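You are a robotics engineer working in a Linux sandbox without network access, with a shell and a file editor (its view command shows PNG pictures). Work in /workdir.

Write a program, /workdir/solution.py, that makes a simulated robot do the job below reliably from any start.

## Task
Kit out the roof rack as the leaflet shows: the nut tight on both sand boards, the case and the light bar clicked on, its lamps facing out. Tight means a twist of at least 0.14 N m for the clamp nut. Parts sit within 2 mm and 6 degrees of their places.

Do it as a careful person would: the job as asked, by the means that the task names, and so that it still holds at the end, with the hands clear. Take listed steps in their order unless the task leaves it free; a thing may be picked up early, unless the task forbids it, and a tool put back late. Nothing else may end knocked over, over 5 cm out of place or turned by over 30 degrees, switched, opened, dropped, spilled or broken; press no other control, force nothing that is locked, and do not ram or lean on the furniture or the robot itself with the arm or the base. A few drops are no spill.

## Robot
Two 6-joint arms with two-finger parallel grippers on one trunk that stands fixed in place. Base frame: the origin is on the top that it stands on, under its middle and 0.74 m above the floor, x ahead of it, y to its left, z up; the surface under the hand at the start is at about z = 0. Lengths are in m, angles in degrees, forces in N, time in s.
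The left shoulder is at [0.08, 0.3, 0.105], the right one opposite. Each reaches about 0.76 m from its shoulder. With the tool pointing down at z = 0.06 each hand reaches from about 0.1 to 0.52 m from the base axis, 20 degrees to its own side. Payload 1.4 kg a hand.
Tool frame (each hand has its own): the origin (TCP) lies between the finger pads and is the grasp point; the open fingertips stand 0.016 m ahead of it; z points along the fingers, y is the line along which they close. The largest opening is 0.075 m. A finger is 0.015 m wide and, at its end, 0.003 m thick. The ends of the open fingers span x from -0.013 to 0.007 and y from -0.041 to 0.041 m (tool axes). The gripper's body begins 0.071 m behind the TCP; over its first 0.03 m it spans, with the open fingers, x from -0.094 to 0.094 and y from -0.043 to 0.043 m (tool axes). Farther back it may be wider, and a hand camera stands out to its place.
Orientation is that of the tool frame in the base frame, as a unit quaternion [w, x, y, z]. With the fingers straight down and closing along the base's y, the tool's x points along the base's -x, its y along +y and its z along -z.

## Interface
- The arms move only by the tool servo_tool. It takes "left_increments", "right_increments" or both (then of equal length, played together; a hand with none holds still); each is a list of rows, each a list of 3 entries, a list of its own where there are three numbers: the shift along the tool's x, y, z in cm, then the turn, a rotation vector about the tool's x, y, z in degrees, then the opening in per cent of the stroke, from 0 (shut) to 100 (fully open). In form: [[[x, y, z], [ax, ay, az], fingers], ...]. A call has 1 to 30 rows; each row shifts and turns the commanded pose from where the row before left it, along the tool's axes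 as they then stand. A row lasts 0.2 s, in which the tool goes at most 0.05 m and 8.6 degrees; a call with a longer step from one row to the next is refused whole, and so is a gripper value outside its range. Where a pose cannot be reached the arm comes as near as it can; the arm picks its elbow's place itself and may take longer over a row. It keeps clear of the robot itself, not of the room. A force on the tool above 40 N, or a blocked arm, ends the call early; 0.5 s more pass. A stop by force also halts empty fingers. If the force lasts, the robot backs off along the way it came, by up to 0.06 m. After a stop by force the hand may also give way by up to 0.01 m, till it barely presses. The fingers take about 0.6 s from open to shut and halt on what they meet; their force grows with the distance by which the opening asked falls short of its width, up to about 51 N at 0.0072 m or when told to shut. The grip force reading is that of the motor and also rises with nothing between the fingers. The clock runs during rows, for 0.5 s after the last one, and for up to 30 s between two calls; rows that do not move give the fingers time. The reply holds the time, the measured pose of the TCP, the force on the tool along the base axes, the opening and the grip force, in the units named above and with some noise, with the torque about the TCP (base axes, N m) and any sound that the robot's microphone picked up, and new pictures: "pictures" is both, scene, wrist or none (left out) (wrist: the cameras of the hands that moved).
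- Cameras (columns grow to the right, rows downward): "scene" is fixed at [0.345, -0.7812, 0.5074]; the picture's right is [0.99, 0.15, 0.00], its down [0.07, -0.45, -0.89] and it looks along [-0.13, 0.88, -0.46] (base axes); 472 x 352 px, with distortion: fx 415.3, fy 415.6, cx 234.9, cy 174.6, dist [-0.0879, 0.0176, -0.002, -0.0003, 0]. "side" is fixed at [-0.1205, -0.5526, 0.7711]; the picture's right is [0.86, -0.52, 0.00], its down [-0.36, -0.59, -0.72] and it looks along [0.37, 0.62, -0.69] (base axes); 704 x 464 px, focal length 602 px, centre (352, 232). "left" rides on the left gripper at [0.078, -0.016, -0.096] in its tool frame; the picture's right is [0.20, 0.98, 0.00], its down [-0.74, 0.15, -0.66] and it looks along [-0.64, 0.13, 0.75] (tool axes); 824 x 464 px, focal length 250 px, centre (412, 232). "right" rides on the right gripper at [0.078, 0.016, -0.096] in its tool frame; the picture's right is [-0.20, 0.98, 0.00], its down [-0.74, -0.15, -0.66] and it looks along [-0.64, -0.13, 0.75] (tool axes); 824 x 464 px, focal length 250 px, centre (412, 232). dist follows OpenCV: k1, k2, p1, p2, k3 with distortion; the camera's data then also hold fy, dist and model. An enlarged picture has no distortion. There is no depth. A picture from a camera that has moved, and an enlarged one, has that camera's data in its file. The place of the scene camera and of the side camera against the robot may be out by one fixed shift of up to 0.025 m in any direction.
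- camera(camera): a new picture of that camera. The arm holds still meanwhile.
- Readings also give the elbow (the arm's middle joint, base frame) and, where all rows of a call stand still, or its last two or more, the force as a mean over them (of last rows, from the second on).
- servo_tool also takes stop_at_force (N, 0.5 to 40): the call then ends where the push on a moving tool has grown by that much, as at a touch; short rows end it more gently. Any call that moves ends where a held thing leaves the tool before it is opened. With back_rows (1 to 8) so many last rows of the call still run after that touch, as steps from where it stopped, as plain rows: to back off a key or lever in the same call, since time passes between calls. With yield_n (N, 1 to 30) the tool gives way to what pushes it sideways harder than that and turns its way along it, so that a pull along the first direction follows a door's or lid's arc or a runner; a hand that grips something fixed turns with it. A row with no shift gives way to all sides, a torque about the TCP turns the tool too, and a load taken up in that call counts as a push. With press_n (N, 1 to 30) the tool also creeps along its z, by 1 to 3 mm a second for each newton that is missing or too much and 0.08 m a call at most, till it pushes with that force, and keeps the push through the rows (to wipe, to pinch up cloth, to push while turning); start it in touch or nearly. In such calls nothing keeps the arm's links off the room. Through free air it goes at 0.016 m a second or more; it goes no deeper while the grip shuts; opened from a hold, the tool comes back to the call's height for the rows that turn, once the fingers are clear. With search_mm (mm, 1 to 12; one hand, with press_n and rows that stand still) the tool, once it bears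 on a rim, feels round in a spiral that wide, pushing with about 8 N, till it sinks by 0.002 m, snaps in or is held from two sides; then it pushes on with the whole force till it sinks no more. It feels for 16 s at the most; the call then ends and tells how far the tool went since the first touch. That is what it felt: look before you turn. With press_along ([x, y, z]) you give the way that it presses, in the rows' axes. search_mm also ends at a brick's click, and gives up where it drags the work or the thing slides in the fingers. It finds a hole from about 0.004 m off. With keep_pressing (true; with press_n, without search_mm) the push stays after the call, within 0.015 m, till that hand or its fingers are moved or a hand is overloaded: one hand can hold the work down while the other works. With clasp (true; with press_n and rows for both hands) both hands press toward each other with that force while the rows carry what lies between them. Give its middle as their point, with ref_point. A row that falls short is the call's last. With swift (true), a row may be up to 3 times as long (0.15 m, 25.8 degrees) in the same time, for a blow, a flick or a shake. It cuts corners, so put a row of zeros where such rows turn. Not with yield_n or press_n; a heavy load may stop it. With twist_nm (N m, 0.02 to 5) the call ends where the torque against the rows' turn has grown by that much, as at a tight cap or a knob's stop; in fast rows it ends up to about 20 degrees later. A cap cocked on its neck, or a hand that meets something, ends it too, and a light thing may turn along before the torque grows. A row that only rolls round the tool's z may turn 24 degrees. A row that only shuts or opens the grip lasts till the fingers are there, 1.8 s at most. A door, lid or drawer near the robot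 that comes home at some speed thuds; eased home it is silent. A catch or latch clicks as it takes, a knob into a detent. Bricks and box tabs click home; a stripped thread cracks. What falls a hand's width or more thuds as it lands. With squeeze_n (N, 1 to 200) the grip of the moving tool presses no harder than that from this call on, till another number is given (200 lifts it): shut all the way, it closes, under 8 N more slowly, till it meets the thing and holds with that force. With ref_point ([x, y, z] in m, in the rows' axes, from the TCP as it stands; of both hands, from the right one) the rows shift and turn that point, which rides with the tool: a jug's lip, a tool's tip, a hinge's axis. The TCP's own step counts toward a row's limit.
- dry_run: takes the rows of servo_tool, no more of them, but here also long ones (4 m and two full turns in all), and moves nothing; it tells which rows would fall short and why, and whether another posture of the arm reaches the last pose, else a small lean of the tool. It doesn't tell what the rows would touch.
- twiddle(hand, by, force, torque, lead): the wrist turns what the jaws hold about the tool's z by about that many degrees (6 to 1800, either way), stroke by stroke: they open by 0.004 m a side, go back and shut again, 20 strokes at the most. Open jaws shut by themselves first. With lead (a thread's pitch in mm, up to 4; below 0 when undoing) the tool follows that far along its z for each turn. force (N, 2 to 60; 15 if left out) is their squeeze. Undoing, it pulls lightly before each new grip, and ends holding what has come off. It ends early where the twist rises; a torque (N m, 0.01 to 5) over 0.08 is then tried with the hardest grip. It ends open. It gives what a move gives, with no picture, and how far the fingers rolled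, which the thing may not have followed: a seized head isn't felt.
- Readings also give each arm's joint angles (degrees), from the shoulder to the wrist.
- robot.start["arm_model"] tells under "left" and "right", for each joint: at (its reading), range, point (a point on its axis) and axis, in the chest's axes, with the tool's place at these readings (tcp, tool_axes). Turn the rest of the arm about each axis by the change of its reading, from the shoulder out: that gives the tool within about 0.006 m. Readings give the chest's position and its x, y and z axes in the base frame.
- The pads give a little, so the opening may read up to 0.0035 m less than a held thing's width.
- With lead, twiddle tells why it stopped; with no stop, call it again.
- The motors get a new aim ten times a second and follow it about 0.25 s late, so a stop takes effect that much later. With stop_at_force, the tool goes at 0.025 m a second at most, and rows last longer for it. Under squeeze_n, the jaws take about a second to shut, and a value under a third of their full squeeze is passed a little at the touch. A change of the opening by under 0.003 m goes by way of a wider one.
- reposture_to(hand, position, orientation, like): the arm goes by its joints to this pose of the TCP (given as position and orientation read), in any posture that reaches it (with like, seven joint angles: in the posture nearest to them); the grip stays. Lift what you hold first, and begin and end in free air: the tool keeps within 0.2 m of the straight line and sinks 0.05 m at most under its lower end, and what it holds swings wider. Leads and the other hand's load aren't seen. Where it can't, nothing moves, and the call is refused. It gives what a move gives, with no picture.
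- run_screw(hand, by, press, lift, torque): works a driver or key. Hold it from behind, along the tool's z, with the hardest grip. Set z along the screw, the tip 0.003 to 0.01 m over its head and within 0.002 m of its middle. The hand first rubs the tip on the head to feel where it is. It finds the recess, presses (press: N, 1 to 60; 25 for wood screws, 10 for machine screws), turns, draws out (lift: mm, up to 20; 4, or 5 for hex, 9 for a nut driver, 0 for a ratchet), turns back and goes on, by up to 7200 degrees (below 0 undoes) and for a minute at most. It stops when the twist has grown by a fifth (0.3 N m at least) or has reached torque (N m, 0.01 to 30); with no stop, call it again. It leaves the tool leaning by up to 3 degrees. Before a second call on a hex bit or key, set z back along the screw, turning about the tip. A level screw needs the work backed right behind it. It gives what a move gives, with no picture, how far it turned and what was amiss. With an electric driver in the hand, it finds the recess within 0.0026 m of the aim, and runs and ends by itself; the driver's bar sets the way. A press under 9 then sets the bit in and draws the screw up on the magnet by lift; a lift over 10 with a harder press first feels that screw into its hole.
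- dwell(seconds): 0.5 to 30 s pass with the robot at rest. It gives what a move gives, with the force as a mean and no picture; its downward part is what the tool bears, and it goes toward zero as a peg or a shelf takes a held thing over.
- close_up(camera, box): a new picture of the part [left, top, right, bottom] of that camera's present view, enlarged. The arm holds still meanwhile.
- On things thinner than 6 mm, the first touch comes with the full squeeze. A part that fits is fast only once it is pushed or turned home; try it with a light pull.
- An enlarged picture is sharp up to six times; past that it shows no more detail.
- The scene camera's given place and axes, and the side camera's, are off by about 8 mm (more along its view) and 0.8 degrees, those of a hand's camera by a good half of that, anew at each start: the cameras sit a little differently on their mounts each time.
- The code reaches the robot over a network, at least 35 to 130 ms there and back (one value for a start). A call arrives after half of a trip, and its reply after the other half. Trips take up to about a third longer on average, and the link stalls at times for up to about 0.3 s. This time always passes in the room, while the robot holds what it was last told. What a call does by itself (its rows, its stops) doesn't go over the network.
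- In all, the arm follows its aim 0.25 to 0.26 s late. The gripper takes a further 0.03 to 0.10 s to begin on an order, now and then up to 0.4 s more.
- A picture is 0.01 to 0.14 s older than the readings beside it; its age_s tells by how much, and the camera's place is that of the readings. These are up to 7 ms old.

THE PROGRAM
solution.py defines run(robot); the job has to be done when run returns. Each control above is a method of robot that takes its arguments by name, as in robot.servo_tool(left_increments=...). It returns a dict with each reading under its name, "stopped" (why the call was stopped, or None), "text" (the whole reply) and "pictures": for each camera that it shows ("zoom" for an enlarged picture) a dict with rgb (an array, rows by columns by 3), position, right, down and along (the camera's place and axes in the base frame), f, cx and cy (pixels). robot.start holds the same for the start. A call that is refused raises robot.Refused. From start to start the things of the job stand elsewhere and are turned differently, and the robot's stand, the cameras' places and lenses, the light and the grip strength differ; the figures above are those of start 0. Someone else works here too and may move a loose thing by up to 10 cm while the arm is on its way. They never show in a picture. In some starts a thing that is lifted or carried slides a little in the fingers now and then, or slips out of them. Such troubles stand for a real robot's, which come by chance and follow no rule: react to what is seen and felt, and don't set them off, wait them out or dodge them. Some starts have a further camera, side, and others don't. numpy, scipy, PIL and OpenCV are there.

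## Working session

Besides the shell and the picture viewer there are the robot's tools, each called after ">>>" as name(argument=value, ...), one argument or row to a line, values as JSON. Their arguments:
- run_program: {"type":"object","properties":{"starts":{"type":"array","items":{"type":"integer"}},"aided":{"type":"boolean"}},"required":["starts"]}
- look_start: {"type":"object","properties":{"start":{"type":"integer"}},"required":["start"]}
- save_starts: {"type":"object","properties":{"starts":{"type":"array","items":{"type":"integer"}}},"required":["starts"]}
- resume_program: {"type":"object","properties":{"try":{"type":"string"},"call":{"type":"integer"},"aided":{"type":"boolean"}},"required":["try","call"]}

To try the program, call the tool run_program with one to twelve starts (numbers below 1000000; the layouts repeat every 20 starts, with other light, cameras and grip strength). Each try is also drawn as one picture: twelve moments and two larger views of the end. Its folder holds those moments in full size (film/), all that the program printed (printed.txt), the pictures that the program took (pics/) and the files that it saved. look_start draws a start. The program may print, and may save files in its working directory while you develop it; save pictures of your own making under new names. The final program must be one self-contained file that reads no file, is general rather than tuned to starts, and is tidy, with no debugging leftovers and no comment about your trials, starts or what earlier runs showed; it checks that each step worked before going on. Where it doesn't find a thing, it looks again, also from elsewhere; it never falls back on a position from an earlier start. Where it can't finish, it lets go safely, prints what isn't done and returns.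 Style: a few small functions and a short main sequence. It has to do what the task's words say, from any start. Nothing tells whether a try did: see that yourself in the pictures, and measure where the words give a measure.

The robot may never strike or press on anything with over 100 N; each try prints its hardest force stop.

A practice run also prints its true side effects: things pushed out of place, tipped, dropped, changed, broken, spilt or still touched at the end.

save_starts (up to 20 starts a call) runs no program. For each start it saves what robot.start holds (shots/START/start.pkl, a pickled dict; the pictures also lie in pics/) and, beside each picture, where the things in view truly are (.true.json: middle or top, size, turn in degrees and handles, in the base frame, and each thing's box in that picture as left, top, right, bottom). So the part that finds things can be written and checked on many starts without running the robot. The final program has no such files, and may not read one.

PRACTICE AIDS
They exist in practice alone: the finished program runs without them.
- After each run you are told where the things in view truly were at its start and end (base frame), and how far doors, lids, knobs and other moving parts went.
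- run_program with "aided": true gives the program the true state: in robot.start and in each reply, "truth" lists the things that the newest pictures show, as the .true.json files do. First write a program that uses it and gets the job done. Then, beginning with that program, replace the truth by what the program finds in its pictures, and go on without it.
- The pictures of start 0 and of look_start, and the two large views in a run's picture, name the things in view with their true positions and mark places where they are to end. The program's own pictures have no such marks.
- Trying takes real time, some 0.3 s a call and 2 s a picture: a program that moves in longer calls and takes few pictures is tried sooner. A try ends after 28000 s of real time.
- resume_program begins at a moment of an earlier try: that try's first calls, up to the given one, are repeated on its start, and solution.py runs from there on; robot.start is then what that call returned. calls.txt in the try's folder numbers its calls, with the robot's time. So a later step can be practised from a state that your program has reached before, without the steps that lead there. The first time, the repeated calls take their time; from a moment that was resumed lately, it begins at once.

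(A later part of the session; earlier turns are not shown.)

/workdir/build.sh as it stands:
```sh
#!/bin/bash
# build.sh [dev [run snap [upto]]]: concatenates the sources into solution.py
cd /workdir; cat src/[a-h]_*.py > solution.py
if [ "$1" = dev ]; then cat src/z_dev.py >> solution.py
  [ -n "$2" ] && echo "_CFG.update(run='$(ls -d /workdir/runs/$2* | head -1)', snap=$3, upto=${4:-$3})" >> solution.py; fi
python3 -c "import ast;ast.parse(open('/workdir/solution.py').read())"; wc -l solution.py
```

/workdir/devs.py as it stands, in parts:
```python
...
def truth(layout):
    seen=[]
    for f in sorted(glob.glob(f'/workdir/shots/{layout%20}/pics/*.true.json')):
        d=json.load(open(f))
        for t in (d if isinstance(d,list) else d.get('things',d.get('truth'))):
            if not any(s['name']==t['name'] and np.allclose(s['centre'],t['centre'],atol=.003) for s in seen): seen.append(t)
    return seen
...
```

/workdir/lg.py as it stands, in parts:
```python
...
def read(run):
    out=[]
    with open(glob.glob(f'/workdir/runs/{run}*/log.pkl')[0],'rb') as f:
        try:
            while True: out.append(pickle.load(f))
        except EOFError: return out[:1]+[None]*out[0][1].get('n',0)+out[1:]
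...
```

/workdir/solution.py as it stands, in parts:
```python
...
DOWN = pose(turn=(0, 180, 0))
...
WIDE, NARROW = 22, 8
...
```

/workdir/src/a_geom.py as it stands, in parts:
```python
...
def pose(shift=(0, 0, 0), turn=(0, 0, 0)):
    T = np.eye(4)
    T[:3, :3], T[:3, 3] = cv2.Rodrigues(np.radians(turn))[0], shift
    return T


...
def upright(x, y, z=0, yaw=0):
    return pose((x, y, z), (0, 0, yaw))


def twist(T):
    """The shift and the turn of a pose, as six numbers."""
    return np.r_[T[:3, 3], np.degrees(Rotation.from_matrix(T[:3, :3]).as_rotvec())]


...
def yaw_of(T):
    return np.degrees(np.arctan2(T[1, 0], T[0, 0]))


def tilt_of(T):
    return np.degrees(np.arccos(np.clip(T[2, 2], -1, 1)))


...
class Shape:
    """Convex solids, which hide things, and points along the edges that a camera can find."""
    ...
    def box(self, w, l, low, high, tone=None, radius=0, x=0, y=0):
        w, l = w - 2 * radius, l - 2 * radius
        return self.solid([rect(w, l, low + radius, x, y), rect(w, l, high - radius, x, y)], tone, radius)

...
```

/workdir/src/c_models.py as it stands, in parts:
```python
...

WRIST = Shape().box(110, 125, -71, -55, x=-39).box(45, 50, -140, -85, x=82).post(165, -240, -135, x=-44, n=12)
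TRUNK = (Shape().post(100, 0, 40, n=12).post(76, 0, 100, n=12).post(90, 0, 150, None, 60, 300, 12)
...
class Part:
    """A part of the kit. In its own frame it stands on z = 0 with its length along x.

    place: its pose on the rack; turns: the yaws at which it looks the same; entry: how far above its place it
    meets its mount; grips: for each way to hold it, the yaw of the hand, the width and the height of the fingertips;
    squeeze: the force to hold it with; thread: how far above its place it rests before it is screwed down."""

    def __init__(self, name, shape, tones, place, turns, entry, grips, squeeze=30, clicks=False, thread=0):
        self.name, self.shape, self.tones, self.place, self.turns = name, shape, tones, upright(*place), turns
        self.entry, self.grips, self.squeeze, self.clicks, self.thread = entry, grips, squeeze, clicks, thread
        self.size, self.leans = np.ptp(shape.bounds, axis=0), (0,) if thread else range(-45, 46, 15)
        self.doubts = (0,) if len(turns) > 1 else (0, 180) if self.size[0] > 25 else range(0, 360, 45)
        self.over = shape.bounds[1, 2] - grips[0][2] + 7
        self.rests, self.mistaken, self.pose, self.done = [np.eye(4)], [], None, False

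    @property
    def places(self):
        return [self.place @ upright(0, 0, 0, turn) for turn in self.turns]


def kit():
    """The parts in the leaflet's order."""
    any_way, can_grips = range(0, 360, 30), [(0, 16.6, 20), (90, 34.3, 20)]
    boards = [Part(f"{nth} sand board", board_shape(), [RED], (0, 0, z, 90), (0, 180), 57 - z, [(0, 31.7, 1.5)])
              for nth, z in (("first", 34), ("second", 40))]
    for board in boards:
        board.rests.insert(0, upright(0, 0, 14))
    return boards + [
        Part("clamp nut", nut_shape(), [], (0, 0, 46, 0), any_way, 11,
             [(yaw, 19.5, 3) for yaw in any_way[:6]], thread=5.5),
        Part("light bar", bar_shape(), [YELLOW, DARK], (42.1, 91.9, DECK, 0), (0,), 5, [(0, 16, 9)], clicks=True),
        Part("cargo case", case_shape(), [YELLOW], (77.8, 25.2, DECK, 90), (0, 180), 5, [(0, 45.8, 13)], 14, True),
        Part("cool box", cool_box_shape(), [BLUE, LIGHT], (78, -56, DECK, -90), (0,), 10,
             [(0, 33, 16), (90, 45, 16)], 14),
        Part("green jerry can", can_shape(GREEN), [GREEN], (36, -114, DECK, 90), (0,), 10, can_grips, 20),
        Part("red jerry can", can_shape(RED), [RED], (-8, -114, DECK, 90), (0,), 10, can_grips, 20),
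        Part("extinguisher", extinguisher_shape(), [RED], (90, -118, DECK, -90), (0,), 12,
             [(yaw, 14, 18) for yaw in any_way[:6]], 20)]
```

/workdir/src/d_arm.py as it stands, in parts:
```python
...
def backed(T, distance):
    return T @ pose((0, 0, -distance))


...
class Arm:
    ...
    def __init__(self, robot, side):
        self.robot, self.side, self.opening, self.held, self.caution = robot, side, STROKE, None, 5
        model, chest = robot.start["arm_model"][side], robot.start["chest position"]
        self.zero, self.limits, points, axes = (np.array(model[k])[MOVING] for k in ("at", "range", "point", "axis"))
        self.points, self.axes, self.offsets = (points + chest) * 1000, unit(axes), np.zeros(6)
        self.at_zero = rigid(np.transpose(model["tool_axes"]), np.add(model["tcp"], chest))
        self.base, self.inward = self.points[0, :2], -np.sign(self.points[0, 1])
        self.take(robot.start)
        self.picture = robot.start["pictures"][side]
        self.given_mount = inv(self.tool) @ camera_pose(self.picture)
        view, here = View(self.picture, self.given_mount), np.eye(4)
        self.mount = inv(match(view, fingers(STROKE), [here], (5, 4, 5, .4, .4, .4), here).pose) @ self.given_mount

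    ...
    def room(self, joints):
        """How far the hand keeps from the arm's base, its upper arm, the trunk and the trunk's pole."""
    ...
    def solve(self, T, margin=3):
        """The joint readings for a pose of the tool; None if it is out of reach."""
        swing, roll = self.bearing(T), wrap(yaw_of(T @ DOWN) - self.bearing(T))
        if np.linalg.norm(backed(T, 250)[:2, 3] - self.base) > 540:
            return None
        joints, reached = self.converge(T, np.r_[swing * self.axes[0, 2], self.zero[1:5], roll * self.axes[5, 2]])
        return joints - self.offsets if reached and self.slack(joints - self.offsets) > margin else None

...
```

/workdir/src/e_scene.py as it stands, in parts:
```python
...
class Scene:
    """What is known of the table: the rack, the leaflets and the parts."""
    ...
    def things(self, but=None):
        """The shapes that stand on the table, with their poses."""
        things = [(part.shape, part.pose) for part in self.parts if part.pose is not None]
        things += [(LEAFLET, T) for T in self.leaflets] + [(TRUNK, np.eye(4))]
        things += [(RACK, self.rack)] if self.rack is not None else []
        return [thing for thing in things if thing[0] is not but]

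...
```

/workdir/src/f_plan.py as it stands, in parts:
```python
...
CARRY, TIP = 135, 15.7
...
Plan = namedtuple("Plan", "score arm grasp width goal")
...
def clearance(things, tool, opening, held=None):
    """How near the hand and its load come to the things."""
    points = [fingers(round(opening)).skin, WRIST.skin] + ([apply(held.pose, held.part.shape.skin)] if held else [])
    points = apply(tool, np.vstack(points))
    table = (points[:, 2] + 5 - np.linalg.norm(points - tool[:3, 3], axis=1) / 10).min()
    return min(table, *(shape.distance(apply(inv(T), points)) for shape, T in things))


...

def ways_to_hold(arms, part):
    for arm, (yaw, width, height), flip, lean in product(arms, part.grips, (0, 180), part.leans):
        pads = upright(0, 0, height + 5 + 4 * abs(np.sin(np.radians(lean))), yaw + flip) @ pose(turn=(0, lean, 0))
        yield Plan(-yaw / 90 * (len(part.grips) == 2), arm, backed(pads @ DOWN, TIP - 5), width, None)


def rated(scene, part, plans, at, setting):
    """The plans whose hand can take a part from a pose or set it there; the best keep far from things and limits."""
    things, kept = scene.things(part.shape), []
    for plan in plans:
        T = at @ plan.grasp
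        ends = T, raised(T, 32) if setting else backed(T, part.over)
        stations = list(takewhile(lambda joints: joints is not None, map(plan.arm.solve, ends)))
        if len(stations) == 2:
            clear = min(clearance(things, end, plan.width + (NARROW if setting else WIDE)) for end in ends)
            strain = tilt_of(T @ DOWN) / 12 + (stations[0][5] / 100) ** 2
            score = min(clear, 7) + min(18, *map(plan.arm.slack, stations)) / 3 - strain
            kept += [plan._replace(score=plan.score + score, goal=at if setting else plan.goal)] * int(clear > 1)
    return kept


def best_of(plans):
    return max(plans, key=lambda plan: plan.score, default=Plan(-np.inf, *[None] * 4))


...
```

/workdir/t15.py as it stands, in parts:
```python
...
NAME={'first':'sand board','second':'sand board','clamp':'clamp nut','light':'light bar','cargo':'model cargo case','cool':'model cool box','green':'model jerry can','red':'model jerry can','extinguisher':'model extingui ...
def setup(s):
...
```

```bash
cd /workdir; python3 - <<'EOF'
import re
p='src/c_models.py';s=open(p).read()
s=s.replace("WRIST = Shape().box(110, 125, -71, -55, x=-39)","WRIST = Shape().box(110, 92, -101, -62, x=-39)")
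s=s.replace('''meets its mount; grips: for each way to hold it, the yaw of the hand, the width and the height of the fingertips;''','''meets its mount; grips: the ways to hold it, the best first, as yaws of the hand, width and height of the fingertips;''')
s=s.replace("(0,) if thread else range(-45, 46, 15)","(0,) if thread else (0, 12, 24, 32, 40, 48)")
s=s.replace("any_way, can_grips = range(0, 360, 30), [(0, 16.6, 20), (90, 34.3, 20)]",
"any_way, sides, ends = range(0, 360, 30), (0, 180), (90, 270)\n    can_grips = [(sides, 16.6, 20), (ends, 34.3, 20), (ends, 34.3, 28)]")
s=s.replace("[(0, 31.7, 1.5)]","[(sides, 31.7, 1.5)]").replace("[(yaw, 19.5, 3) for yaw in any_way[:6]]","[(any_way, 19.5, 3)]")
s=s.replace("[(0, 16, 9)]","[(sides, 16, 9)]").replace("[(0, 45.8, 13)]","[(sides, 45.8, 13)]").replace("[(0, 33, 16), (90, 45, 16)]","[(sides, 33, 16), (ends, 45, 16)]")
s=s.replace("[(yaw, 14, 18) for yaw in any_way[:6]]","[(any_way, 14, 18)]")
open(p,'w').write(s)
p='src/f_plan.py';s=open(p).read()
old=s[s.index("def ways_to_hold"):s.index("def rated")]
new='''def ways_to_hold(arms, part):
    leans = sorted({side * lean for side in (1, -1) for lean in part.leans})
    for rank, (yaws, width, height) in enumerate(part.grips):
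        for arm, yaw, lean in product(arms, yaws, leans):
            pads = upright(0, 0, height + 5 + 4 * abs(np.sin(np.radians(lean))), yaw) @ pose(turn=(0, lean, 0))
            yield Plan(-rank, arm, backed(pads @ DOWN, TIP - 5), width, None)


'''
s=s.replace(old,new);open(p,'w').write(s)
EOF
cat > t29.py <<'EOF'
from t15 import *
# all layouts: picks only, from the truth
base=setup(28)
for L in map(int,sys.argv[1:]) if sys.argv[1:] else range(20):
    sc=Scene(base.arms);tr=truth(L)
    for a in sc.arms: a.offsets=np.zeros(6)
    for p in sc.parts:
        c=[t for t in tr if t['name']==NAME[p.name.split()[0]]]
        t=c[-1 if p.name[:3] in('sec','red') else 0]
        p.pose=upright(*np.array(t['centre'][:2])*1000,t['foot_top_z'][0]*1000,t['yaw']+{'light':90,'green':180,'red':180}.get(p.name.split()[0],0))
    for p in sc.parts:
        pl=best_of(rated(sc,p,list(ways_to_hold(sc.arms,p)),p.pose,False))
        if pl.score<9: print(L,p.name,twist(p.pose)[[0,1,5]],round(pl.score,1),pl.arm and (pl.arm.side,twist(pl.grasp@DOWN)))
        p.pose=None
EOF
time python3 t29.py
```

```text
1 cool box [ 168. -294.  161.] 8.6 ('left', array([ -0. ,  -6.9,  31.8,  31.3, -31.3,  86. ]))
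4 cool box [ 148. -273.  -68.] -inf None
8 cargo case [ 130. -198.   -4.] 7.3 ('right', array([ 6.9,  0. , 28.8,  0. , 40. ,  0. ]))
8 red jerry can [ 145. -270.   95.] -inf None
12 green jerry can [  60. -113. -174.] 8.6 ('left', array([-0. , -0. , 35.7,  0. , -0. , 90. ]))
16 cool box [ 168. -327.   11.] 3.7 ('right', array([ -0. ,  -6.9,  31.8,  31.3,  31.3, -86. ]))
18 cool box [ 95. -17. -50.] 7.2 ('right', array([  6.9,  -0. ,  31.8,  61.6,  -0. , 169.1]))
real	2m7.464s
user	2m3.327s
sys	0m0.280s
```

```bash
cd /workdir; cat > t30.py <<'EOF'
from t15 import *
base=setup(28)
for L,idx in ((4,5),(8,7),(16,5)):
    sc=Scene(base.arms);tr=truth(L)
    for a in sc.arms: a.offsets=np.zeros(6)
    for p in sc.parts[idx:]:
        c=[t for t in tr if t['name']==NAME[p.name.split()[0]]]
        t=c[-1 if p.name[:3] in('sec','red') else 0]
        p.pose=upright(*np.array(t['centre'][:2])*1000,t['foot_top_z'][0]*1000,t['yaw']+{'light':90,'green':180,'red':180}.get(p.name.split()[0],0))
    print(L,[(p.name[:5],twist(p.pose)[[0,1,5]]) for p in sc.parts[idx:]])
    p=sc.parts[idx]
    for plan in ways_to_hold(sc.arms,p):
        T=p.pose@plan.grasp;out=[];a=plan.arm
        js=[a.solve(E,-3) for E in (T,backed(T,p.over))]
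        if any(j is None for j in js): continue
        for j,E in zip(js,(T,backed(T,p.over))):
            cl=[round(clearance([th],E,plan.width+WIDE)) for th in sc.things(p.shape)]
            out.append((round(min(*j-a.limits[:,0],*a.limits[:,1]-j)),round(a.room(j)),cl))
        print('  ',a.side,round(T[2,3]),round(yaw_of(plan.grasp@DOWN)),round(tilt_of(T@DOWN)),out)
EOF
time python3 t30.py
```

```text
4 [('cool ', array([ 148., -273.,  -68.])), ('green', array([ 283., -189.,  -44.])), ('red j', array([ 239., -319.,   51.])), ('extin', array([ 468., -135.,   80.]))]
   left 31 0 48 [(76, 56, [2, 2, 2, -3]), (76, 42, [17, 17, 17, 1])]
   left 32 0 40 [(61, 68, [17, 17, 17, -3]), (60, 60, [35, 35, 35, -1])]
   left 32 0 32 [(43, 84, [17, 17, 17, -3]), (42, 82, [37, 37, 37, -3])]
   right 32 90 32 [(17, -3, [11, 15, 17, 10]), (12, 7, [12, 20, 37, 29])]
   right 32 90 40 [(14, 5, [1, 12, 12, 12]), (9, 14, [4, 18, 30, 30])]
   right 31 90 48 [(10, 11, [-4, -4, -4, -4]), (5, 19, [-5, 11, 11, 11])]
8 [('red j', array([ 145., -270.,   95.])), ('extin', array([ 240., -293.,  -22.]))]
   left 35 180 48 [(79, 68, [6, -1]), (78, 56, [29, 17])]
   left 36 180 40 [(63, 78, [22, -4]), (61, 73, [40, 10])]
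   left 36 180 32 [(44, 93, [22, -7]), (43, 94, [40, 3])]
   right 36 -90 24 [(19, -3, [9, 0]), (11, 11, [28, 26])]
   right 36 -90 32 [(16, 4, [1, 14]), (8, 17, [19, 35])]
   right 36 -90 40 [(13, 10, [-4, 16]), (6, 22, [10, 40])]
   right 35 -90 48 [(10, 15, [-7, 0]), (2, 25, [0, 23])]
   right 44 -90 24 [(17, -1, [15, 8]), (9, 13, [32, 34])]
   right 44 -90 32 [(14, 5, [6, 17]), (7, 18, [25, 40])]
   right 44 -90 40 [(11, 10, [-1, 24]), (4, 22, [17, 40])]
   right 43 -90 48 [(8, 15, [-7, 8]), (1, 25, [7, 31])]
16 [('cool ', array([ 168., -327.,   11.])), ('green', array([ 435., -325.,  175.])), ('red j', array([ 328., -483., -150.])), ('extin', array([ 303., -350.,   32.]))]
   right 32 0 24 [(20, -4, [17, 17, 8, 5]), (15, 5, [39, 39, 27, 24])]
   right 32 0 32 [(17, 4, [17, 17, 2, 17]), (12, 12, [37, 37, 10, 33])]
   right 32 0 40 [(13, 11, [12, 12, -3, 12]), (8, 18, [30, 30, 2, 30])]
   right 31 0 48 [(9, 16, [-4, -4, -4, -4]), (4, 22, [11, 11, -5, 11])]
   right 32 -90 24 [(23, -2, [17, 17, 17, 17]), (17, 10, [38, 38, 38, 30])]
   right 32 -90 32 [(21, 2, [17, 17, 17, 17]), (15, 15, [37, 37, 37, 33])]
   right 32 -90 40 [(18, 6, [12, 12, 12, 12]), (13, 20, [30, 30, 30, 30])]
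   right 31 -90 48 [(15, 10, [-4, -4, -4, -4]), (10, 25, [11, 11, 11, 11])]
   left 31 -90 48 [(58, 117, [2, 2, 2, -7]), (65, 104, [17, 17, 17, 0])]
   left 32 -90 40 [(32, 127, [17, 17, 17, -9]), (41, 118, [35, 35, 35, -4])]
real	0m13.917s
user	0m13.338s
sys	0m0.415s
```

```bash
cd /workdir; sed -i 's/(0, 12, 24, 32, 40, 48)/(0, 12, 22, 30, 34, 38, 45)/' src/c_models.py; sed -i 's/robot, side, STROKE, None, 5$/robot, side, STROKE, None, 1/' src/d_arm.py; grep -n "caution" src/*.py; time python3 t29.py 1 3 4 8 16 18; time python3 t15.py 28
```

```text
src/d_arm.py:34:        self.robot, self.side, self.opening, self.held, self.caution = robot, side, STROKE, None, 1
src/d_arm.py:92:        return (np.linalg.norm(balls, axis=2) - HAND_BALLS[:, 3:] - (68, 46, 60, 19)).min() - self.caution
src/d_arm.py:156:            self.caution += 4
1 cool box [ 168. -294.  161.] 8.8 ('left', array([ -0. ,  -6.6,  31.9,  29.7, -29.7,  86.4]))
4 cool box [ 148. -273.  -68.] 2.0 ('right', array([  0. ,   6.6,  31.9, -29.7,  29.7,  86.4]))
8 cargo case [ 130. -198.   -4.] 8.0 ('right', array([ 6.6,  0. , 28.9,  0. , 38. ,  0. ]))
8 red jerry can [ 145. -270.   95.] 3.8 ('right', array([ -0. ,  -5.3,  44.3,  23.5,  23.5, -87.8]))
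16 cool box [ 168. -327.   11.] 4.3 ('right', array([ -0. ,  -6. ,  32.1,  26.6,  26.6, -87.1]))
18 cool box [ 95. -17. -50.] 7.9 ('right', array([  7.6,  -0. ,  31.4,  68.9,  -0. , 166.3]))
28 [294.7 -69.2  -0.8]
   clamp nut [130. -44.  12.]  18.6 right 0 1.9
   light bar [453. -18.  83.]  18.8 right 12 0.6
   cargo cas [ 130. -198.   -4.] stop[ 266. -372.  -60.] 13.5 right 12 10.5
   red jerry [ 145. -270.   95.] stop[ 302. -300.    0.] 8.1 right 30 38.9
real	0m49.469s
user	0m47.954s
sys	0m0.377s

real	1m8.422s
user	1m7.183s
sys	0m0.341s
```

```bash
cd /workdir; ./build.sh dev
```

```text
1389 solution.py
```

>>> run_program(
  starts=[41,42,48],
)

```text
start 41: the program ran to its end; ended at 1301 s after 604 calls; force stops 0; side effects: none; picture: runs/021_start41/film.png
truly, at the start (base frame, m): sand board middle [0.359, 0.194, 0.017], turned 24.0 degrees; sand board middle [0.383, 0.141, 0.017], turned 24.0 degrees; model jerry can middle [0.123, -0.074, 0.024], turned -71.0 degrees; model jerry can middle [0.176, -0.122, 0.024], turned -145.0 degrees; model extinguisher middle [0.321, -0.295, 0.022], turned -17.0 degrees; model cool box middle [0.168, -0.294, 0.016], turned 161.0 degrees; clamp nut middle [0.212, 0.04, 0.006], turned -69.0 degrees; model cargo case middle [0.458, -0.079, 0.015], turned 71.0 degrees; light bar middle [0.582, 0.203, 0.011], turned -52.0 degrees; spur gear middle [0.351, 0.322, 0.02], turned -90.0 degrees; input gear middle [0.351, 0.398, 0.032], turned -90.0 degrees; gear block middle [0.313, 0.36, 0.006], turned -90.0 degrees; output gear middle [0.275, 0.322, 0.027], turned -90.0 degrees; board rest middle [0.371, 0.167, 0.007], turned 24.0 degrees; thumb nut middle [0.423, 0.43, 0.006], turned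 -90.0 degrees; idler gear middle [0.275, 0.398, 0.027], turned -90.0 degrees
truly, at the end (base frame, m): sand board middle [0.288, -0.064, 0.043], turned -91.0 degrees; model jerry can middle [0.123, -0.074, 0.024], turned -71.0 degrees; model jerry can middle [0.176, -0.122, 0.024], turned -145.0 degrees; model extinguisher middle [0.321, -0.295, 0.022], turned -17.0 degrees; model cool box middle [0.168, -0.294, 0.016], turned 161.0 degrees; clamp nut middle [0.288, -0.065, 0.052], turned -158.0 degrees; model cargo case middle [0.461, -0.11, 0.015], turned 79.0 degrees; light bar middle [0.33, 0.027, 0.04], turned -90.0 degrees; idler gear middle [0.275, 0.398, 0.027], turned -90.0 degrees; output gear middle [0.275, 0.322, 0.027], turned -90.0 degrees; input gear middle [0.351, 0.398, 0.032], turned -90.0 degrees; gear block middle [0.313, 0.36, 0.006], turned -90.0 degrees; spur gear middle [0.351, 0.322, 0.02], turned -90.0 degrees; thumb nut middle [0.423, 0.43, 0.006], turned -90.0 degrees; board rest middle [0.371, 0.167, 0.007], turned 24.0 degrees; gearbox leaflet middle [0.594, 0.56, 0.133], turned -90.0 degrees
the cargo case is not seen in the fingers
the cargo case is not seen in the fingers
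the rack is not seen
the cargo case is not seen in the fingers
the cargo case is out of reach
the rack is not seen
the rack is not seen
Not done: cargo case, cool box, green jerry can, red jerry can, extinguisher

start 42: the program ran to its end; ended at 1138 s after 626 calls; force stops 0; side effects: none; picture: runs/021_start42/film.png
truly, at the start (base frame, m): sand board middle [0.26, 0.261, 0.017], turned -5.0 degrees; sand board middle [0.256, 0.204, 0.017], turned -5.0 degrees; model jerry can middle [0.095, -0.123, 0.024], turned -157.0 degrees; model jerry can middle [-0.069, -0.139, 0.024], turned -109.0 degrees; model extinguisher middle [0.375, 0.007, 0.022], turned -66.0 degrees; model cool box middle [0.176, -0.214, 0.016], turned 94.0 degrees; clamp nut middle [0.117, 0.151, 0.006], turned 61.0 degrees; model cargo case middle [0.271, -0.287, 0.015], turned 95.0 degrees; light bar middle [0.372, 0.189, 0.011], turned -19.0 degrees; board rest middle [0.258, 0.232, 0.007], turned -5.0 degrees; spur gear middle [0.251, 0.422, 0.02], turned -90.0 degrees; input gear middle [0.251, 0.498, 0.032], turned -90.0 degrees; thumb nut middle [0.323, 0.53, 0.006], turned -90.0 degrees; gear block middle [0.213, 0.46, 0.006], turned -90.0 degrees; output gear middle [0.175, 0.422, 0.027], turned -90.0 degrees; roof rack leaflet middle [0.52, -0.002, 0.133], turned -88.0 degrees
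truly, at the end (base frame, m): sand board middle [0.188, 0.034, 0.043], turned -90.0 degrees; sand board middle [0.188, 0.034, 0.037], turned -90.0 degrees; model jerry can middle [0.095, -0.123, 0.024], turned -157.0 degrees; model jerry can middle [-0.069, -0.139, 0.024], turned -109.0 degrees; model extinguisher middle [0.375, 0.007, 0.022], turned -66.0 degrees; model cool box middle [0.266, -0.021, 0.045], turned 90.0 degrees; clamp nut middle [0.188, 0.035, 0.052], turned 177.0 degrees; model cargo case middle [0.266, 0.06, 0.044], turned 89.0 degrees; light bar middle [0.23, 0.127, 0.04], turned -90.0 degrees; idler gear middle [0.175, 0.498, 0.027], turned -90.0 degrees; output gear middle [0.175, 0.422, 0.027], turned -90.0 degrees; input gear middle [0.251, 0.498, 0.032], turned -90.0 degrees; gear block middle [0.213, 0.46, 0.006], turned -90.0 degrees; spur gear middle [0.251, 0.422, 0.02], turned -90.0 degrees; thumb nut middle [0.323, 0.53, 0.006], turned -90.0 degrees; top plate middle [0.305, 0.66, 0.005], turned -87.0 degrees
the right arm was stopped: it would meet the robot
the clamp nut was not found
the light bar slipped out of the fingers
the right hand would meet the robot
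the right hand would meet the robot
the right hand would meet the robot
the right hand would meet the robot
the right hand would meet the robot
the right hand would meet the robot
the right hand would meet the robot
Not done: green jerry can, red jerry can, extinguisher

start 48: the program ran to its end; ended at 1067 s after 572 calls; force stops 0; side effects: none; picture: runs/021_start48/film.png
truly, at the start (base frame, m): sand board middle [0.39, 0.214, 0.017], turned 3.0 degrees; sand board middle [0.394, 0.156, 0.017], turned 3.0 degrees; model jerry can middle [0.402, -0.414, 0.024], turned 78.0 degrees; model jerry can middle [0.145, -0.27, 0.024], turned -85.0 degrees; model extinguisher middle [0.24, -0.293, 0.022], turned -22.0 degrees; model cool box middle [0.372, -0.325, 0.016], turned -179.0 degrees; clamp nut middle [0.13, -0.044, 0.006], turned 12.0 degrees; model cargo case middle [0.13, -0.198, 0.015], turned -4.0 degrees; light bar middle [0.453, -0.018, 0.011], turned -7.0 degrees; spur gear middle [0.351, 0.322, 0.02], turned -90.0 degrees; input gear middle [0.351, 0.398, 0.032], turned -90.0 degrees; gear block middle [0.313, 0.36, 0.006], turned -90.0 degrees; board rest middle [0.392, 0.185, 0.007], turned 3.0 degrees; output gear middle [0.275, 0.322, 0.027], turned -90.0 degrees; thumb nut middle [0.423, 0.43, 0.006], turned -90.0 degrees; idler gear middle [0.275, 0.398, 0.027], turned -90.0 degrees
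truly, at the end (base frame, m): sand board middle [0.288, -0.064, 0.043], turned -91.0 degrees; sand board middle [0.288, -0.064, 0.037], turned -91.0 degrees; model jerry can middle [0.28, -0.179, 0.053], turned -90.0 degrees; model jerry can middle [0.324, -0.179, 0.053], turned -90.0 degrees; model extinguisher middle [0.378, -0.183, 0.051], turned -113.0 degrees; model cool box middle [0.366, -0.121, 0.045], turned -90.0 degrees; clamp nut middle [0.288, -0.065, 0.052], turned 1.0 degrees; model cargo case middle [0.366, -0.04, 0.044], turned 90.0 degrees; light bar middle [0.33, 0.027, 0.04], turned -90.0 degrees; idler gear middle [0.275, 0.398, 0.027], turned -90.0 degrees; output gear middle [0.275, 0.322, 0.027], turned -90.0 degrees; input gear middle [0.351, 0.398, 0.032], turned -90.0 degrees; gear block middle [0.313, 0.36, 0.006], turned -90.0 degrees; spur gear middle [0.351, 0.322, 0.02], turned -90.0 degrees; thumb nut middle [0.423, 0.43, 0.006], turned -90.0 degrees; top plate middle [0.405, 0.56, 0.005], turned -87.0 degrees
The rack is kitted out.
```

```bash
ls /workdir/runs | tail -4
```

```text
020_start0
021_start41
021_start42
021_start48
```

```bash
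cd /workdir; cp solution.py old/sol_021.py; for s in 41 42 48; do stat -c '%w %y' runs/021_start$s/log.pkl; tail -1 runs/021_start$s/log.txt; grep -E "MOUNT|PLAN|  !|SURVEY" runs/021_start$s/log.txt | cut -c1-230; done
```

```text
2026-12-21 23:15:41.479062415 +0000 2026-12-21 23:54:55.899143559 +0000
[604|2355s] END 1301.1
[56|432s] SURVEY rack [287.  -71.4   0.    0.    0.   -2. ] sightings [9, 7] [array([-1.5, -0.3,  0.8,  1.9,  0.6, -0.5]), array([ 1.4,  0. , -0. , -1.6, -0.6, -1.9])] [array([524.6, -98.9,  -3.7]), array([516.3, 548.6,  -1.8])] 
[56|432s] #### MOUNT first sand board
[59|459s] PLAN first sand board [363.4 186.9  10.2   0.7  -1.1  23.2] 23.3 ('left', array([ -2.2,   0. ,  17.8,   0. , -12. ,   0. ]), array([287. , -71.4,  34. ,  -0. ,  -0. , -92. ]))
[101|559s] #### MOUNT second sand board
[104|569s] PLAN second sand board [386.3 133.   10.6   1.1  -1.4  23.2] 20.2 ('left', array([ -2.2,   0. ,  17.8,   0. , -12. ,   0. ]), array([287. , -71.4,  40. ,  -0. ,  -0. , -92. ]))
[132|644s] #### MOUNT clamp nut
[135|653s] PLAN clamp nut [213.   35.6  -0.9  -0.4   0.1  -0.2] 18.9 ('right', array([-0. , -0. , 18.7,  0. , -0. , 60. ]), array([287. , -71.4,  46. ,   0. ,   0. , -62. ]))
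[266|1160s] #### MOUNT light bar
[270|1178s] PLAN light bar [586.5 185.5   0.8  -2.5  -1.1  35.8] 21.8 ('left', array([ -4. ,   0. ,  25.4,   0. , -22. ,   0. ]), array([332.3,  19. ,  30. ,   0. ,   0. ,  -2. ]))
[307|1290s] #### MOUNT cargo case
[311|1320s] PLAN cargo case [453.8 -91.2   0.3  -0.1   0.4  69.3] 18.7 ('right', array([ -2.2,   0. ,  29.3,   0. , -12. ,   0. ]), array([365.6, -48.9,  30. ,   0. ,   0. ,  88. ]))
[345|1503s]   ! seat the cargo case is not seen in the fingers
[354|1534s] #### MOUNT cargo case
[357|1544s] PLAN cargo case [453.1 -89.1   0.3   0.1  -0.3  68.6] 17.7 ('right', array([ -2.2,   0. ,  29.3,   0. , -12. ,   0. ]), array([365.6, -48.9,  30. ,   0. ,   0. ,  88. ]))
[390|1643s]   ! seat the cargo case is not seen in the fingers
[400|1684s] #### MOUNT cargo case
[403|1695s] PLAN cargo case [450.  -85.8   0.2  -0.2  -0.5  68.6] 12.9 ('left', array([  7.6,  -0. ,  28.4,  68.9,  -0. , 166.3]), array([365.6, -48.9,  30. ,   0. ,   0. ,  88. ]))
[430|1790s]   ! look_at_place the rack is not seen
[430|1790s]   ! seat the rack is not seen
[439|1819s] #### MOUNT cargo case
[443|1834s] PLAN cargo case [453.5 -92.4  -0.3  -0.   -0.4  71.3] 18.0 ('right', array([ -2.2,   0. ,  29.3,   0. , -12. ,   0. ]), array([365.6, -48.9,  30. ,   0. ,   0. ,  88. ]))
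[479|1949s]   ! seat the cargo case is not seen in the fingers
[487|1978s] #### MOUNT cargo case
[490|1987s] PLAN cargo case [ 445.7  -95.8    1.2    0.2    0.1 -108.9] -inf None
[490|1987s] #### MOUNT cargo case
[493|2000s] PLAN cargo case [449.  -98.6   0.1  -0.1  -0.3  70.9] 13.1 ('left', array([  7.6,  -0. ,  28.4,  68.9,  -0. , 166.3]), array([365.6, -48.9,  30. ,   0. ,   0. ,  88. ]))
[531|2121s]   ! look_at_place the rack is not seen
[531|2121s]   ! seat the rack is not seen
[541|2152s] #### MOUNT cargo case
[545|2165s] PLAN cargo case [ 450.1 -106.     0.6    0.     0.3   74. ] 12.9 ('left', array([  7.6,  -0. ,  28.4,  68.9,  -0. , 166.3]), array([365.6, -48.9,  30. ,   0. ,   0. ,  88. ]))
[592|2320s]   ! look_at_place the rack is not seen
[592|2320s]   ! seat the rack is not seen
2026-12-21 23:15:41.423062413 +0000 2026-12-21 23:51:26.139136330 +0000
[626|2145s] END 1138.0
[56|450s] SURVEY rack [201.8  30.3   0.    0.    0.   -1.7] sightings [8, 7] [array([-1.7,  0.4, -0. , -0.5, -1.8, -7.4]), array([ 1.6, -0.1, -0.8, -4. ,  0.1, -0. ])] [array([440.8, -18.1,  -0.6]), array([431.6, 654.2,  -1.1])] 
[56|450s] #### MOUNT first sand board
[59|470s] PLAN first sand board [272.6 196.8  12.5   0.3   0.8 174.2] 25.1 ('left', array([  0. ,  -0. ,  17.2,   0. ,  -0. , 180. ]), array([201.8,  30.3,  34. ,   0. ,   0. ,  88.3]))
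[84|529s] #### MOUNT second sand board
[87|537s] PLAN second sand board [278.2 254.8  12.4   0.3   1.2 174.1] 21.8 ('left', array([  0. ,  -0. ,  17.2,   0. ,  -0. , 180. ]), array([201.8,  30.3,  40. ,   0. ,   0. ,  88.3]))
[112|608s] #### MOUNT clamp nut
[115|616s] PLAN clamp nut [134.6 147.6  -0.8   0.2   0.3  -0. ] 16.5 ('right', array([  0. ,  -0. ,  18.7,   0. ,  -0. , 180. ]), array([201.8,  30.3,  46. ,   0. ,   0. ,  -1.7]))
[140|654s]   ! pick the right arm was stopped: it would meet the robot
[140|654s] #### MOUNT clamp nut
[290|1124s]   ! find the clamp nut was not found
[290|1124s] #### MOUNT clamp nut
[338|1284s] PLAN clamp nut [133.9 147.2  -1.2   0.5   0.1   0.5] 16.6 ('left', array([ -0. ,   0. ,  18.7,  -0. ,  -0. , -30. ]), array([201.8,  30.3,  46. ,  -0. ,  -0. , -91.7]))
[486|1796s] #### MOUNT light bar
[489|1806s] PLAN light bar [389.6 180.2   0.8   0.5   0.9  69.6] 24.8 ('left', array([-0. ,  0. , 24.7,  0. , -0. ,  0. ]), array([246.6, 120.9,  30. ,   0. ,   0. ,  -1.7]))
[498|1832s]   ! travel the light bar slipped out of the fingers
[498|1832s]   ! seat the light bar slipped out of the fingers
[498|1832s] #### MOUNT light bar
[501|1842s] PLAN light bar [382.1 181.8   0.8   0.1   0.6  68.9] 24.9 ('left', array([-0. ,  0. , 24.7,  0. , -0. ,  0. ]), array([246.6, 120.9,  30. ,   0. ,   0. ,  -1.7]))
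[528|1909s] #### MOUNT cargo case
[532|1921s] PLAN cargo case [ 272.4 -295.4   -4.3   -1.     0.8  -86.4] 23.3 ('right', array([  2.2,  -0. ,  29.3,  18.8,  -0. , 179. ]), array([280.3,  53.2,  30. ,  -0. ,  -0. , -91.7]))
[585|2057s] #### MOUNT cool box
[589|2069s] PLAN cool box [ 181.6 -220.8   -0.2   -0.5    0.   -87.6] 23.3 ('right', array([-0. , -0. , 31.7,  0. , -0. , 90. ]), array([278.1, -28. ,  30. ,  -0. ,  -0. , -91.7]))
[617|2130s] #### MOUNT green jerry can
[618|2131s]   ! travel the right hand would meet the robot
[618|2131s]   ! inspect the right hand would meet the robot
[618|2131s]   ! find the right hand would meet the robot
[618|2131s] #### MOUNT green jerry can
[619|2133s]   ! travel the right hand would meet the robot
[619|2133s]   ! inspect the right hand would meet the robot
[619|2133s]   ! find the right hand would meet the robot
[619|2133s] #### MOUNT green jerry can
[620|2134s]   ! travel the right hand would meet the robot
[620|2134s]   ! inspect the right hand would meet the robot
[620|2134s]   ! find the right hand would meet the robot
[620|2134s] #### MOUNT green jerry can
[621|2135s]   ! travel the right hand would meet the robot
[621|2135s]   ! inspect the right hand would meet the robot
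[621|2135s]   ! find the right hand would meet the robot
[621|2135s] #### MOUNT green jerry can
[622|2137s]   ! travel the right hand would meet the robot
[622|2137s]   ! inspect the right hand would meet the robot
[622|2137s]   ! find the right hand would meet the robot
[622|2137s] #### MOUNT green jerry can
[623|2138s]   ! travel the right hand would meet the robot
[623|2138s]   ! inspect the right hand would meet the robot
[623|2138s]   ! find the right hand would meet the robot
[623|2138s] #### MOUNT green jerry can
[624|2140s]   ! travel the right hand would meet the robot
[624|2140s]   ! inspect the right hand would meet the robot
[624|2140s]   ! find the right hand would meet the robot
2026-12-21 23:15:42.079062436 +0000 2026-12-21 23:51:18.535136068 +0000
[572|2137s] END 1066.7
[56|448s] SURVEY rack [288.4 -64.2   0.    0.    0.    0.4] sightings [9, 7] [array([ 1.4,  0.1, -0.2, -0.2,  2.6, -0.9]), array([ 0.2,  0.3,  0.2,  0.8,  2.1, -0.2])] [array([501.9, -48. ,   4.2]), array([499. , 568.1,  -0.2])] 
[56|448s] #### MOUNT first sand board
[59|468s] PLAN first sand board [392.2 160.8  10.1  -0.3  -0.3   3.9] 23.5 ('left', array([ -2.2,   0. ,  17.8,   0. , -12. ,   0. ]), array([288.4, -64.2,  34. ,   0. ,   0. , -89.6]))
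[104|584s] #### MOUNT second sand board
[107|593s] PLAN second sand board [388.2 219.2  10.   -0.5  -0.1   3.9] 21.0 ('left', array([ -2.2,   0. ,  17.8,   0. , -12. ,   0. ]), array([288.4, -64.2,  40. ,   0. ,   0. , -89.6]))
[154|716s] #### MOUNT clamp nut
[158|730s] PLAN clamp nut [126.2 -43.4   0.5  -0.1   0.   -0.8] 18.2 ('right', array([-0. , -0. , 18.7,  0. , -0. , 30. ]), array([288.4, -64.2,  46. ,   0. ,   0. ,  90.4]))
[303|1260s] #### MOUNT light bar
[306|1274s] PLAN light bar [451.1 -15.3   1.7   0.1  -0.   83.4] 22.7 ('right', array([ -2.2,   0. ,  25.3,   0. , -12. ,   0. ]), array([330. ,  27.9,  30. ,   0. ,   0. ,   0.4]))
[338|1460s] #### MOUNT cargo case
[341|1480s] PLAN cargo case [ 129.6 -198.1   -1.4   -0.2   -1.5  176.4] 13.3 ('right', array([ -2.2,   0. ,  29.3, -18.8,   0. , 179. ]), array([ 266., -372.,    0.,    0.,    0.,  120.]))
[362|1530s] #### MOUNT cargo case
[365|1538s] PLAN cargo case [ 268.8 -372.6   -1.8   -0.1    0.5  120.6] 23.6 ('right', array([  2.2,  -0. ,  29.3,  18.8,  -0. , 179. ]), array([366.1, -38.6,  30. ,   0. ,   0. , -89.6]))
[397|1626s] #### MOUNT cool box
[400|1642s] PLAN cool box [ 374.2 -327.4   -1.    -0.1   -0.4 -178.2] 24.4 ('right', array([  0. ,  -0. ,  31.7,   0. ,  -0. , 180. ]), array([ 366.8, -119.8,   30. ,    0. ,    0. ,  -89.6]))
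[431|1723s] #### MOUNT green jerry can
[435|1769s] PLAN green jerry can [ 146.2 -273.9   -0.6   -0.1   -0.1   96.6] 7.9 ('right', array([ -0. ,  -5.3,  44.3,  23.5,  23.5, -87.8]), array([ 158., -120.,    0.,    0.,    0.,   60.]))
[451|1824s] #### MOUNT green jerry can
[454|1834s] PLAN green jerry can [ 155.  -116.1    1.9    0.3    0.2   59.5] 25.6 ('right', array([-0. ,  0. , 35.7,  0. , -0. ,  0. ]), array([ 325.1, -178. ,   30. ,    0. ,    0. ,   90.4]))
[488|1919s] #### MOUNT red jerry can
[491|1929s] PLAN red jerry can [ 404.6 -416.    -0.3   -0.3   -0.1 -101.7] 25.1 ('right', array([-0. ,  0. , 35.7,  0. , -0. ,  0. ]), array([ 281.1, -178.3,   30. ,    0. ,    0. ,   90.4]))
[531|2031s] #### MOUNT extinguisher
[534|2041s] PLAN extinguisher [ 241.8 -295.1   -1.1   -0.1    0.1    1.7] 24.4 ('right', array([-0. , -0. , 33.7,  0. , -0. , 60. ]), array([ 379.2, -181.7,   30. ,    0. ,    0. ,  -89.6]))
```

View /workdir/runs/021_start48/film.png

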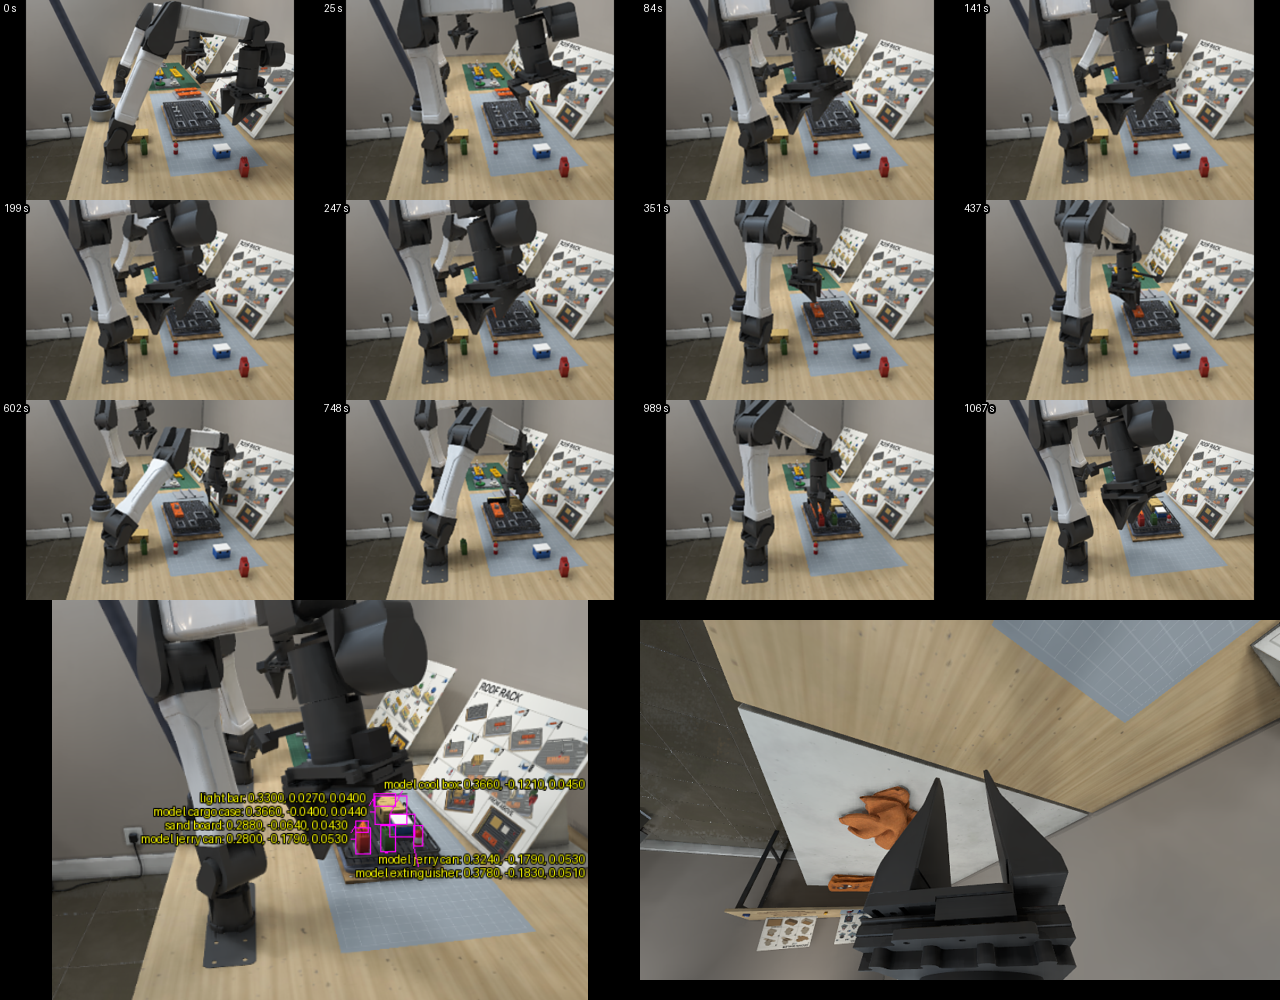

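```bash
cd /workdir; cat show.sh lg.py | head -30; awk -F'[][|]' '$2>=311 && $2<=346' runs/021_start41/log.txt | grep -v " off \| move " | cut -c1-210
```

```text
#!/bin/bash
# show.sh run [pattern]: compact log
grep -v -e ' move ' runs/$1*/log.txt | sed -e 's/  */ /g' -e 's/| stopped: None |//' -e 's/CALL servo_tool//' -e 's/array//g' -e 's/; the commanded pose is now the measured one//g' | cut -c1-${W:-260}
import pickle,cv2,numpy as np,sys,glob
def read(run):
    out=[]
    with open(glob.glob(f'/workdir/runs/{run}*/log.pkl')[0],'rb') as f:
        try:
            while True: out.append(pickle.load(f))
        except EOFError: return out[:1]+[None]*out[0][1].get('n',0)+out[1:]
def pic(e): return cv2.imdecode(list(e[2]['pictures'].values())[0]['rgb'],1)
if __name__=='__main__':
    # lg.py run cols width n n n ... : montage of overlays or raw pictures
    from dev import sheet
    L=read(sys.argv[1]);ims=[]
    for a in sys.argv[4:]:
        n=int(a.rstrip('r'));f=[] if a.endswith('r') else glob.glob(f'/workdir/runs/{sys.argv[1]}*/ov_{n:04d}_*')
        im=cv2.imread(f[-1])[...,::-1] if f else np.uint8(255*(pic(L[n])/255.)**.7)
        im=np.ascontiguousarray(im)
        if not f: cv2.putText(im,str(n),(5,22),0,.7,(255,255,0),2)
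        ims.append(im)
    sheet(ims,int(sys.argv[2]),'/workdir/pics/a.png',int(sys.argv[3]))
[311|1319s]    measure share 0.85 n 99 [453.8 -91.2   0.3  -0.1   0.4  69.3] True
[311|1319s]  = inspect True
[311|1320s] PLAN cargo case [453.8 -91.2   0.3  -0.1   0.4  69.3] 18.7 ('right', array([ -2.2,   0. ,  29.3,   0. , -12. ,   0. ]), array([365.6, -48.9,  30. ,   0. ,   0. ,  88. ]))
[313|1328s]    measure share 0.99 n 79 [454.5 -90.1   1.2  -0.1  -0.1  69. ] True
[318|1342s]    measure share 0.99 n 80 [454.5 -90.5   0.1  -0.1  -0.1  69. ] True
[321|1351s]    measure share 0.98 n 79 [454.7 -91.1   0.1  -0.2  -0.   68.9] True
[326|1364s]    CALL servo_tool {'squeeze_n': 14} t 678.5 [([0.4571, -0.0771, 0.0309], [-2.4, -2.0, -0.4], -0.02, -39.7)] | stopped: None | 
[328|1370s]    load share 1.00 n 60 tool in part [ -5.1   0.2  29.7   0.4 -11.8   0. ] w 45.4
[328|1370s]  = pick 
[330|1386s]    load share 0.80 n 49 tool in part [-5.7  1.7 32.   0.3 -9.1 -0.1] w 45.4
[331|1445s]    rack share 0.88 n 187 [ 2.3  3.1  1.1 -0.1 -0.3  0.4] LOAD AT [-3.5 -6.5 19.7 -0.2 -2.1 -0.7]
[337|1465s]    load share 0.71 n 50 tool in part [-5.1  3.4 30.7  0.2 -9.5 -0.2] w 45.4
[338|1472s]    rack share 0.91 n 182 [ 1.2  2.7  0.4 -0.2 -0.5  0.1] LOAD AT [ 0.3  0.4 12.   0.3  0.3  0.2]
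[339|1478s]    CALL servo_tool {'press_n': 5} t 703.2 [([0.3621, -0.0367, 0.0658], [2.4, 1.9, 6.7], -0.02, -46.3)] | stopped: None | 
[340|1483s]    load share 0.68 n 50 tool in part [-3.   4.9 38.   0.3 -6.2 -0. ] w 45.4
[341|1491s]    rack share 0.86 n 166 [ 1.5  3.1  0.2 -0.1 -0.4  0.2] LOAD AT [-0.5 -1.9 -2.9  0.2 -2.9 -0.1]
[342|1495s]    CALL servo_tool {'press_n': 1} t 709.8 [([0.3622, -0.0367, 0.0659], [0.6, 1.2, 4.1], -0.03, -46.3)] | stopped: None | 
[345|1503s]    load share 0.57 n 39 tool in part [-3.   4.9 38.   0.3 -6.2 -0. ] w 45.4
[345|1503s]   ! seat the cargo case is not seen in the fingers
```

```bash
cd /workdir; python3 lg.py 021_start41 3 620 328 330 337 340 345 341 430 429 531
```

```text
(no output)
```

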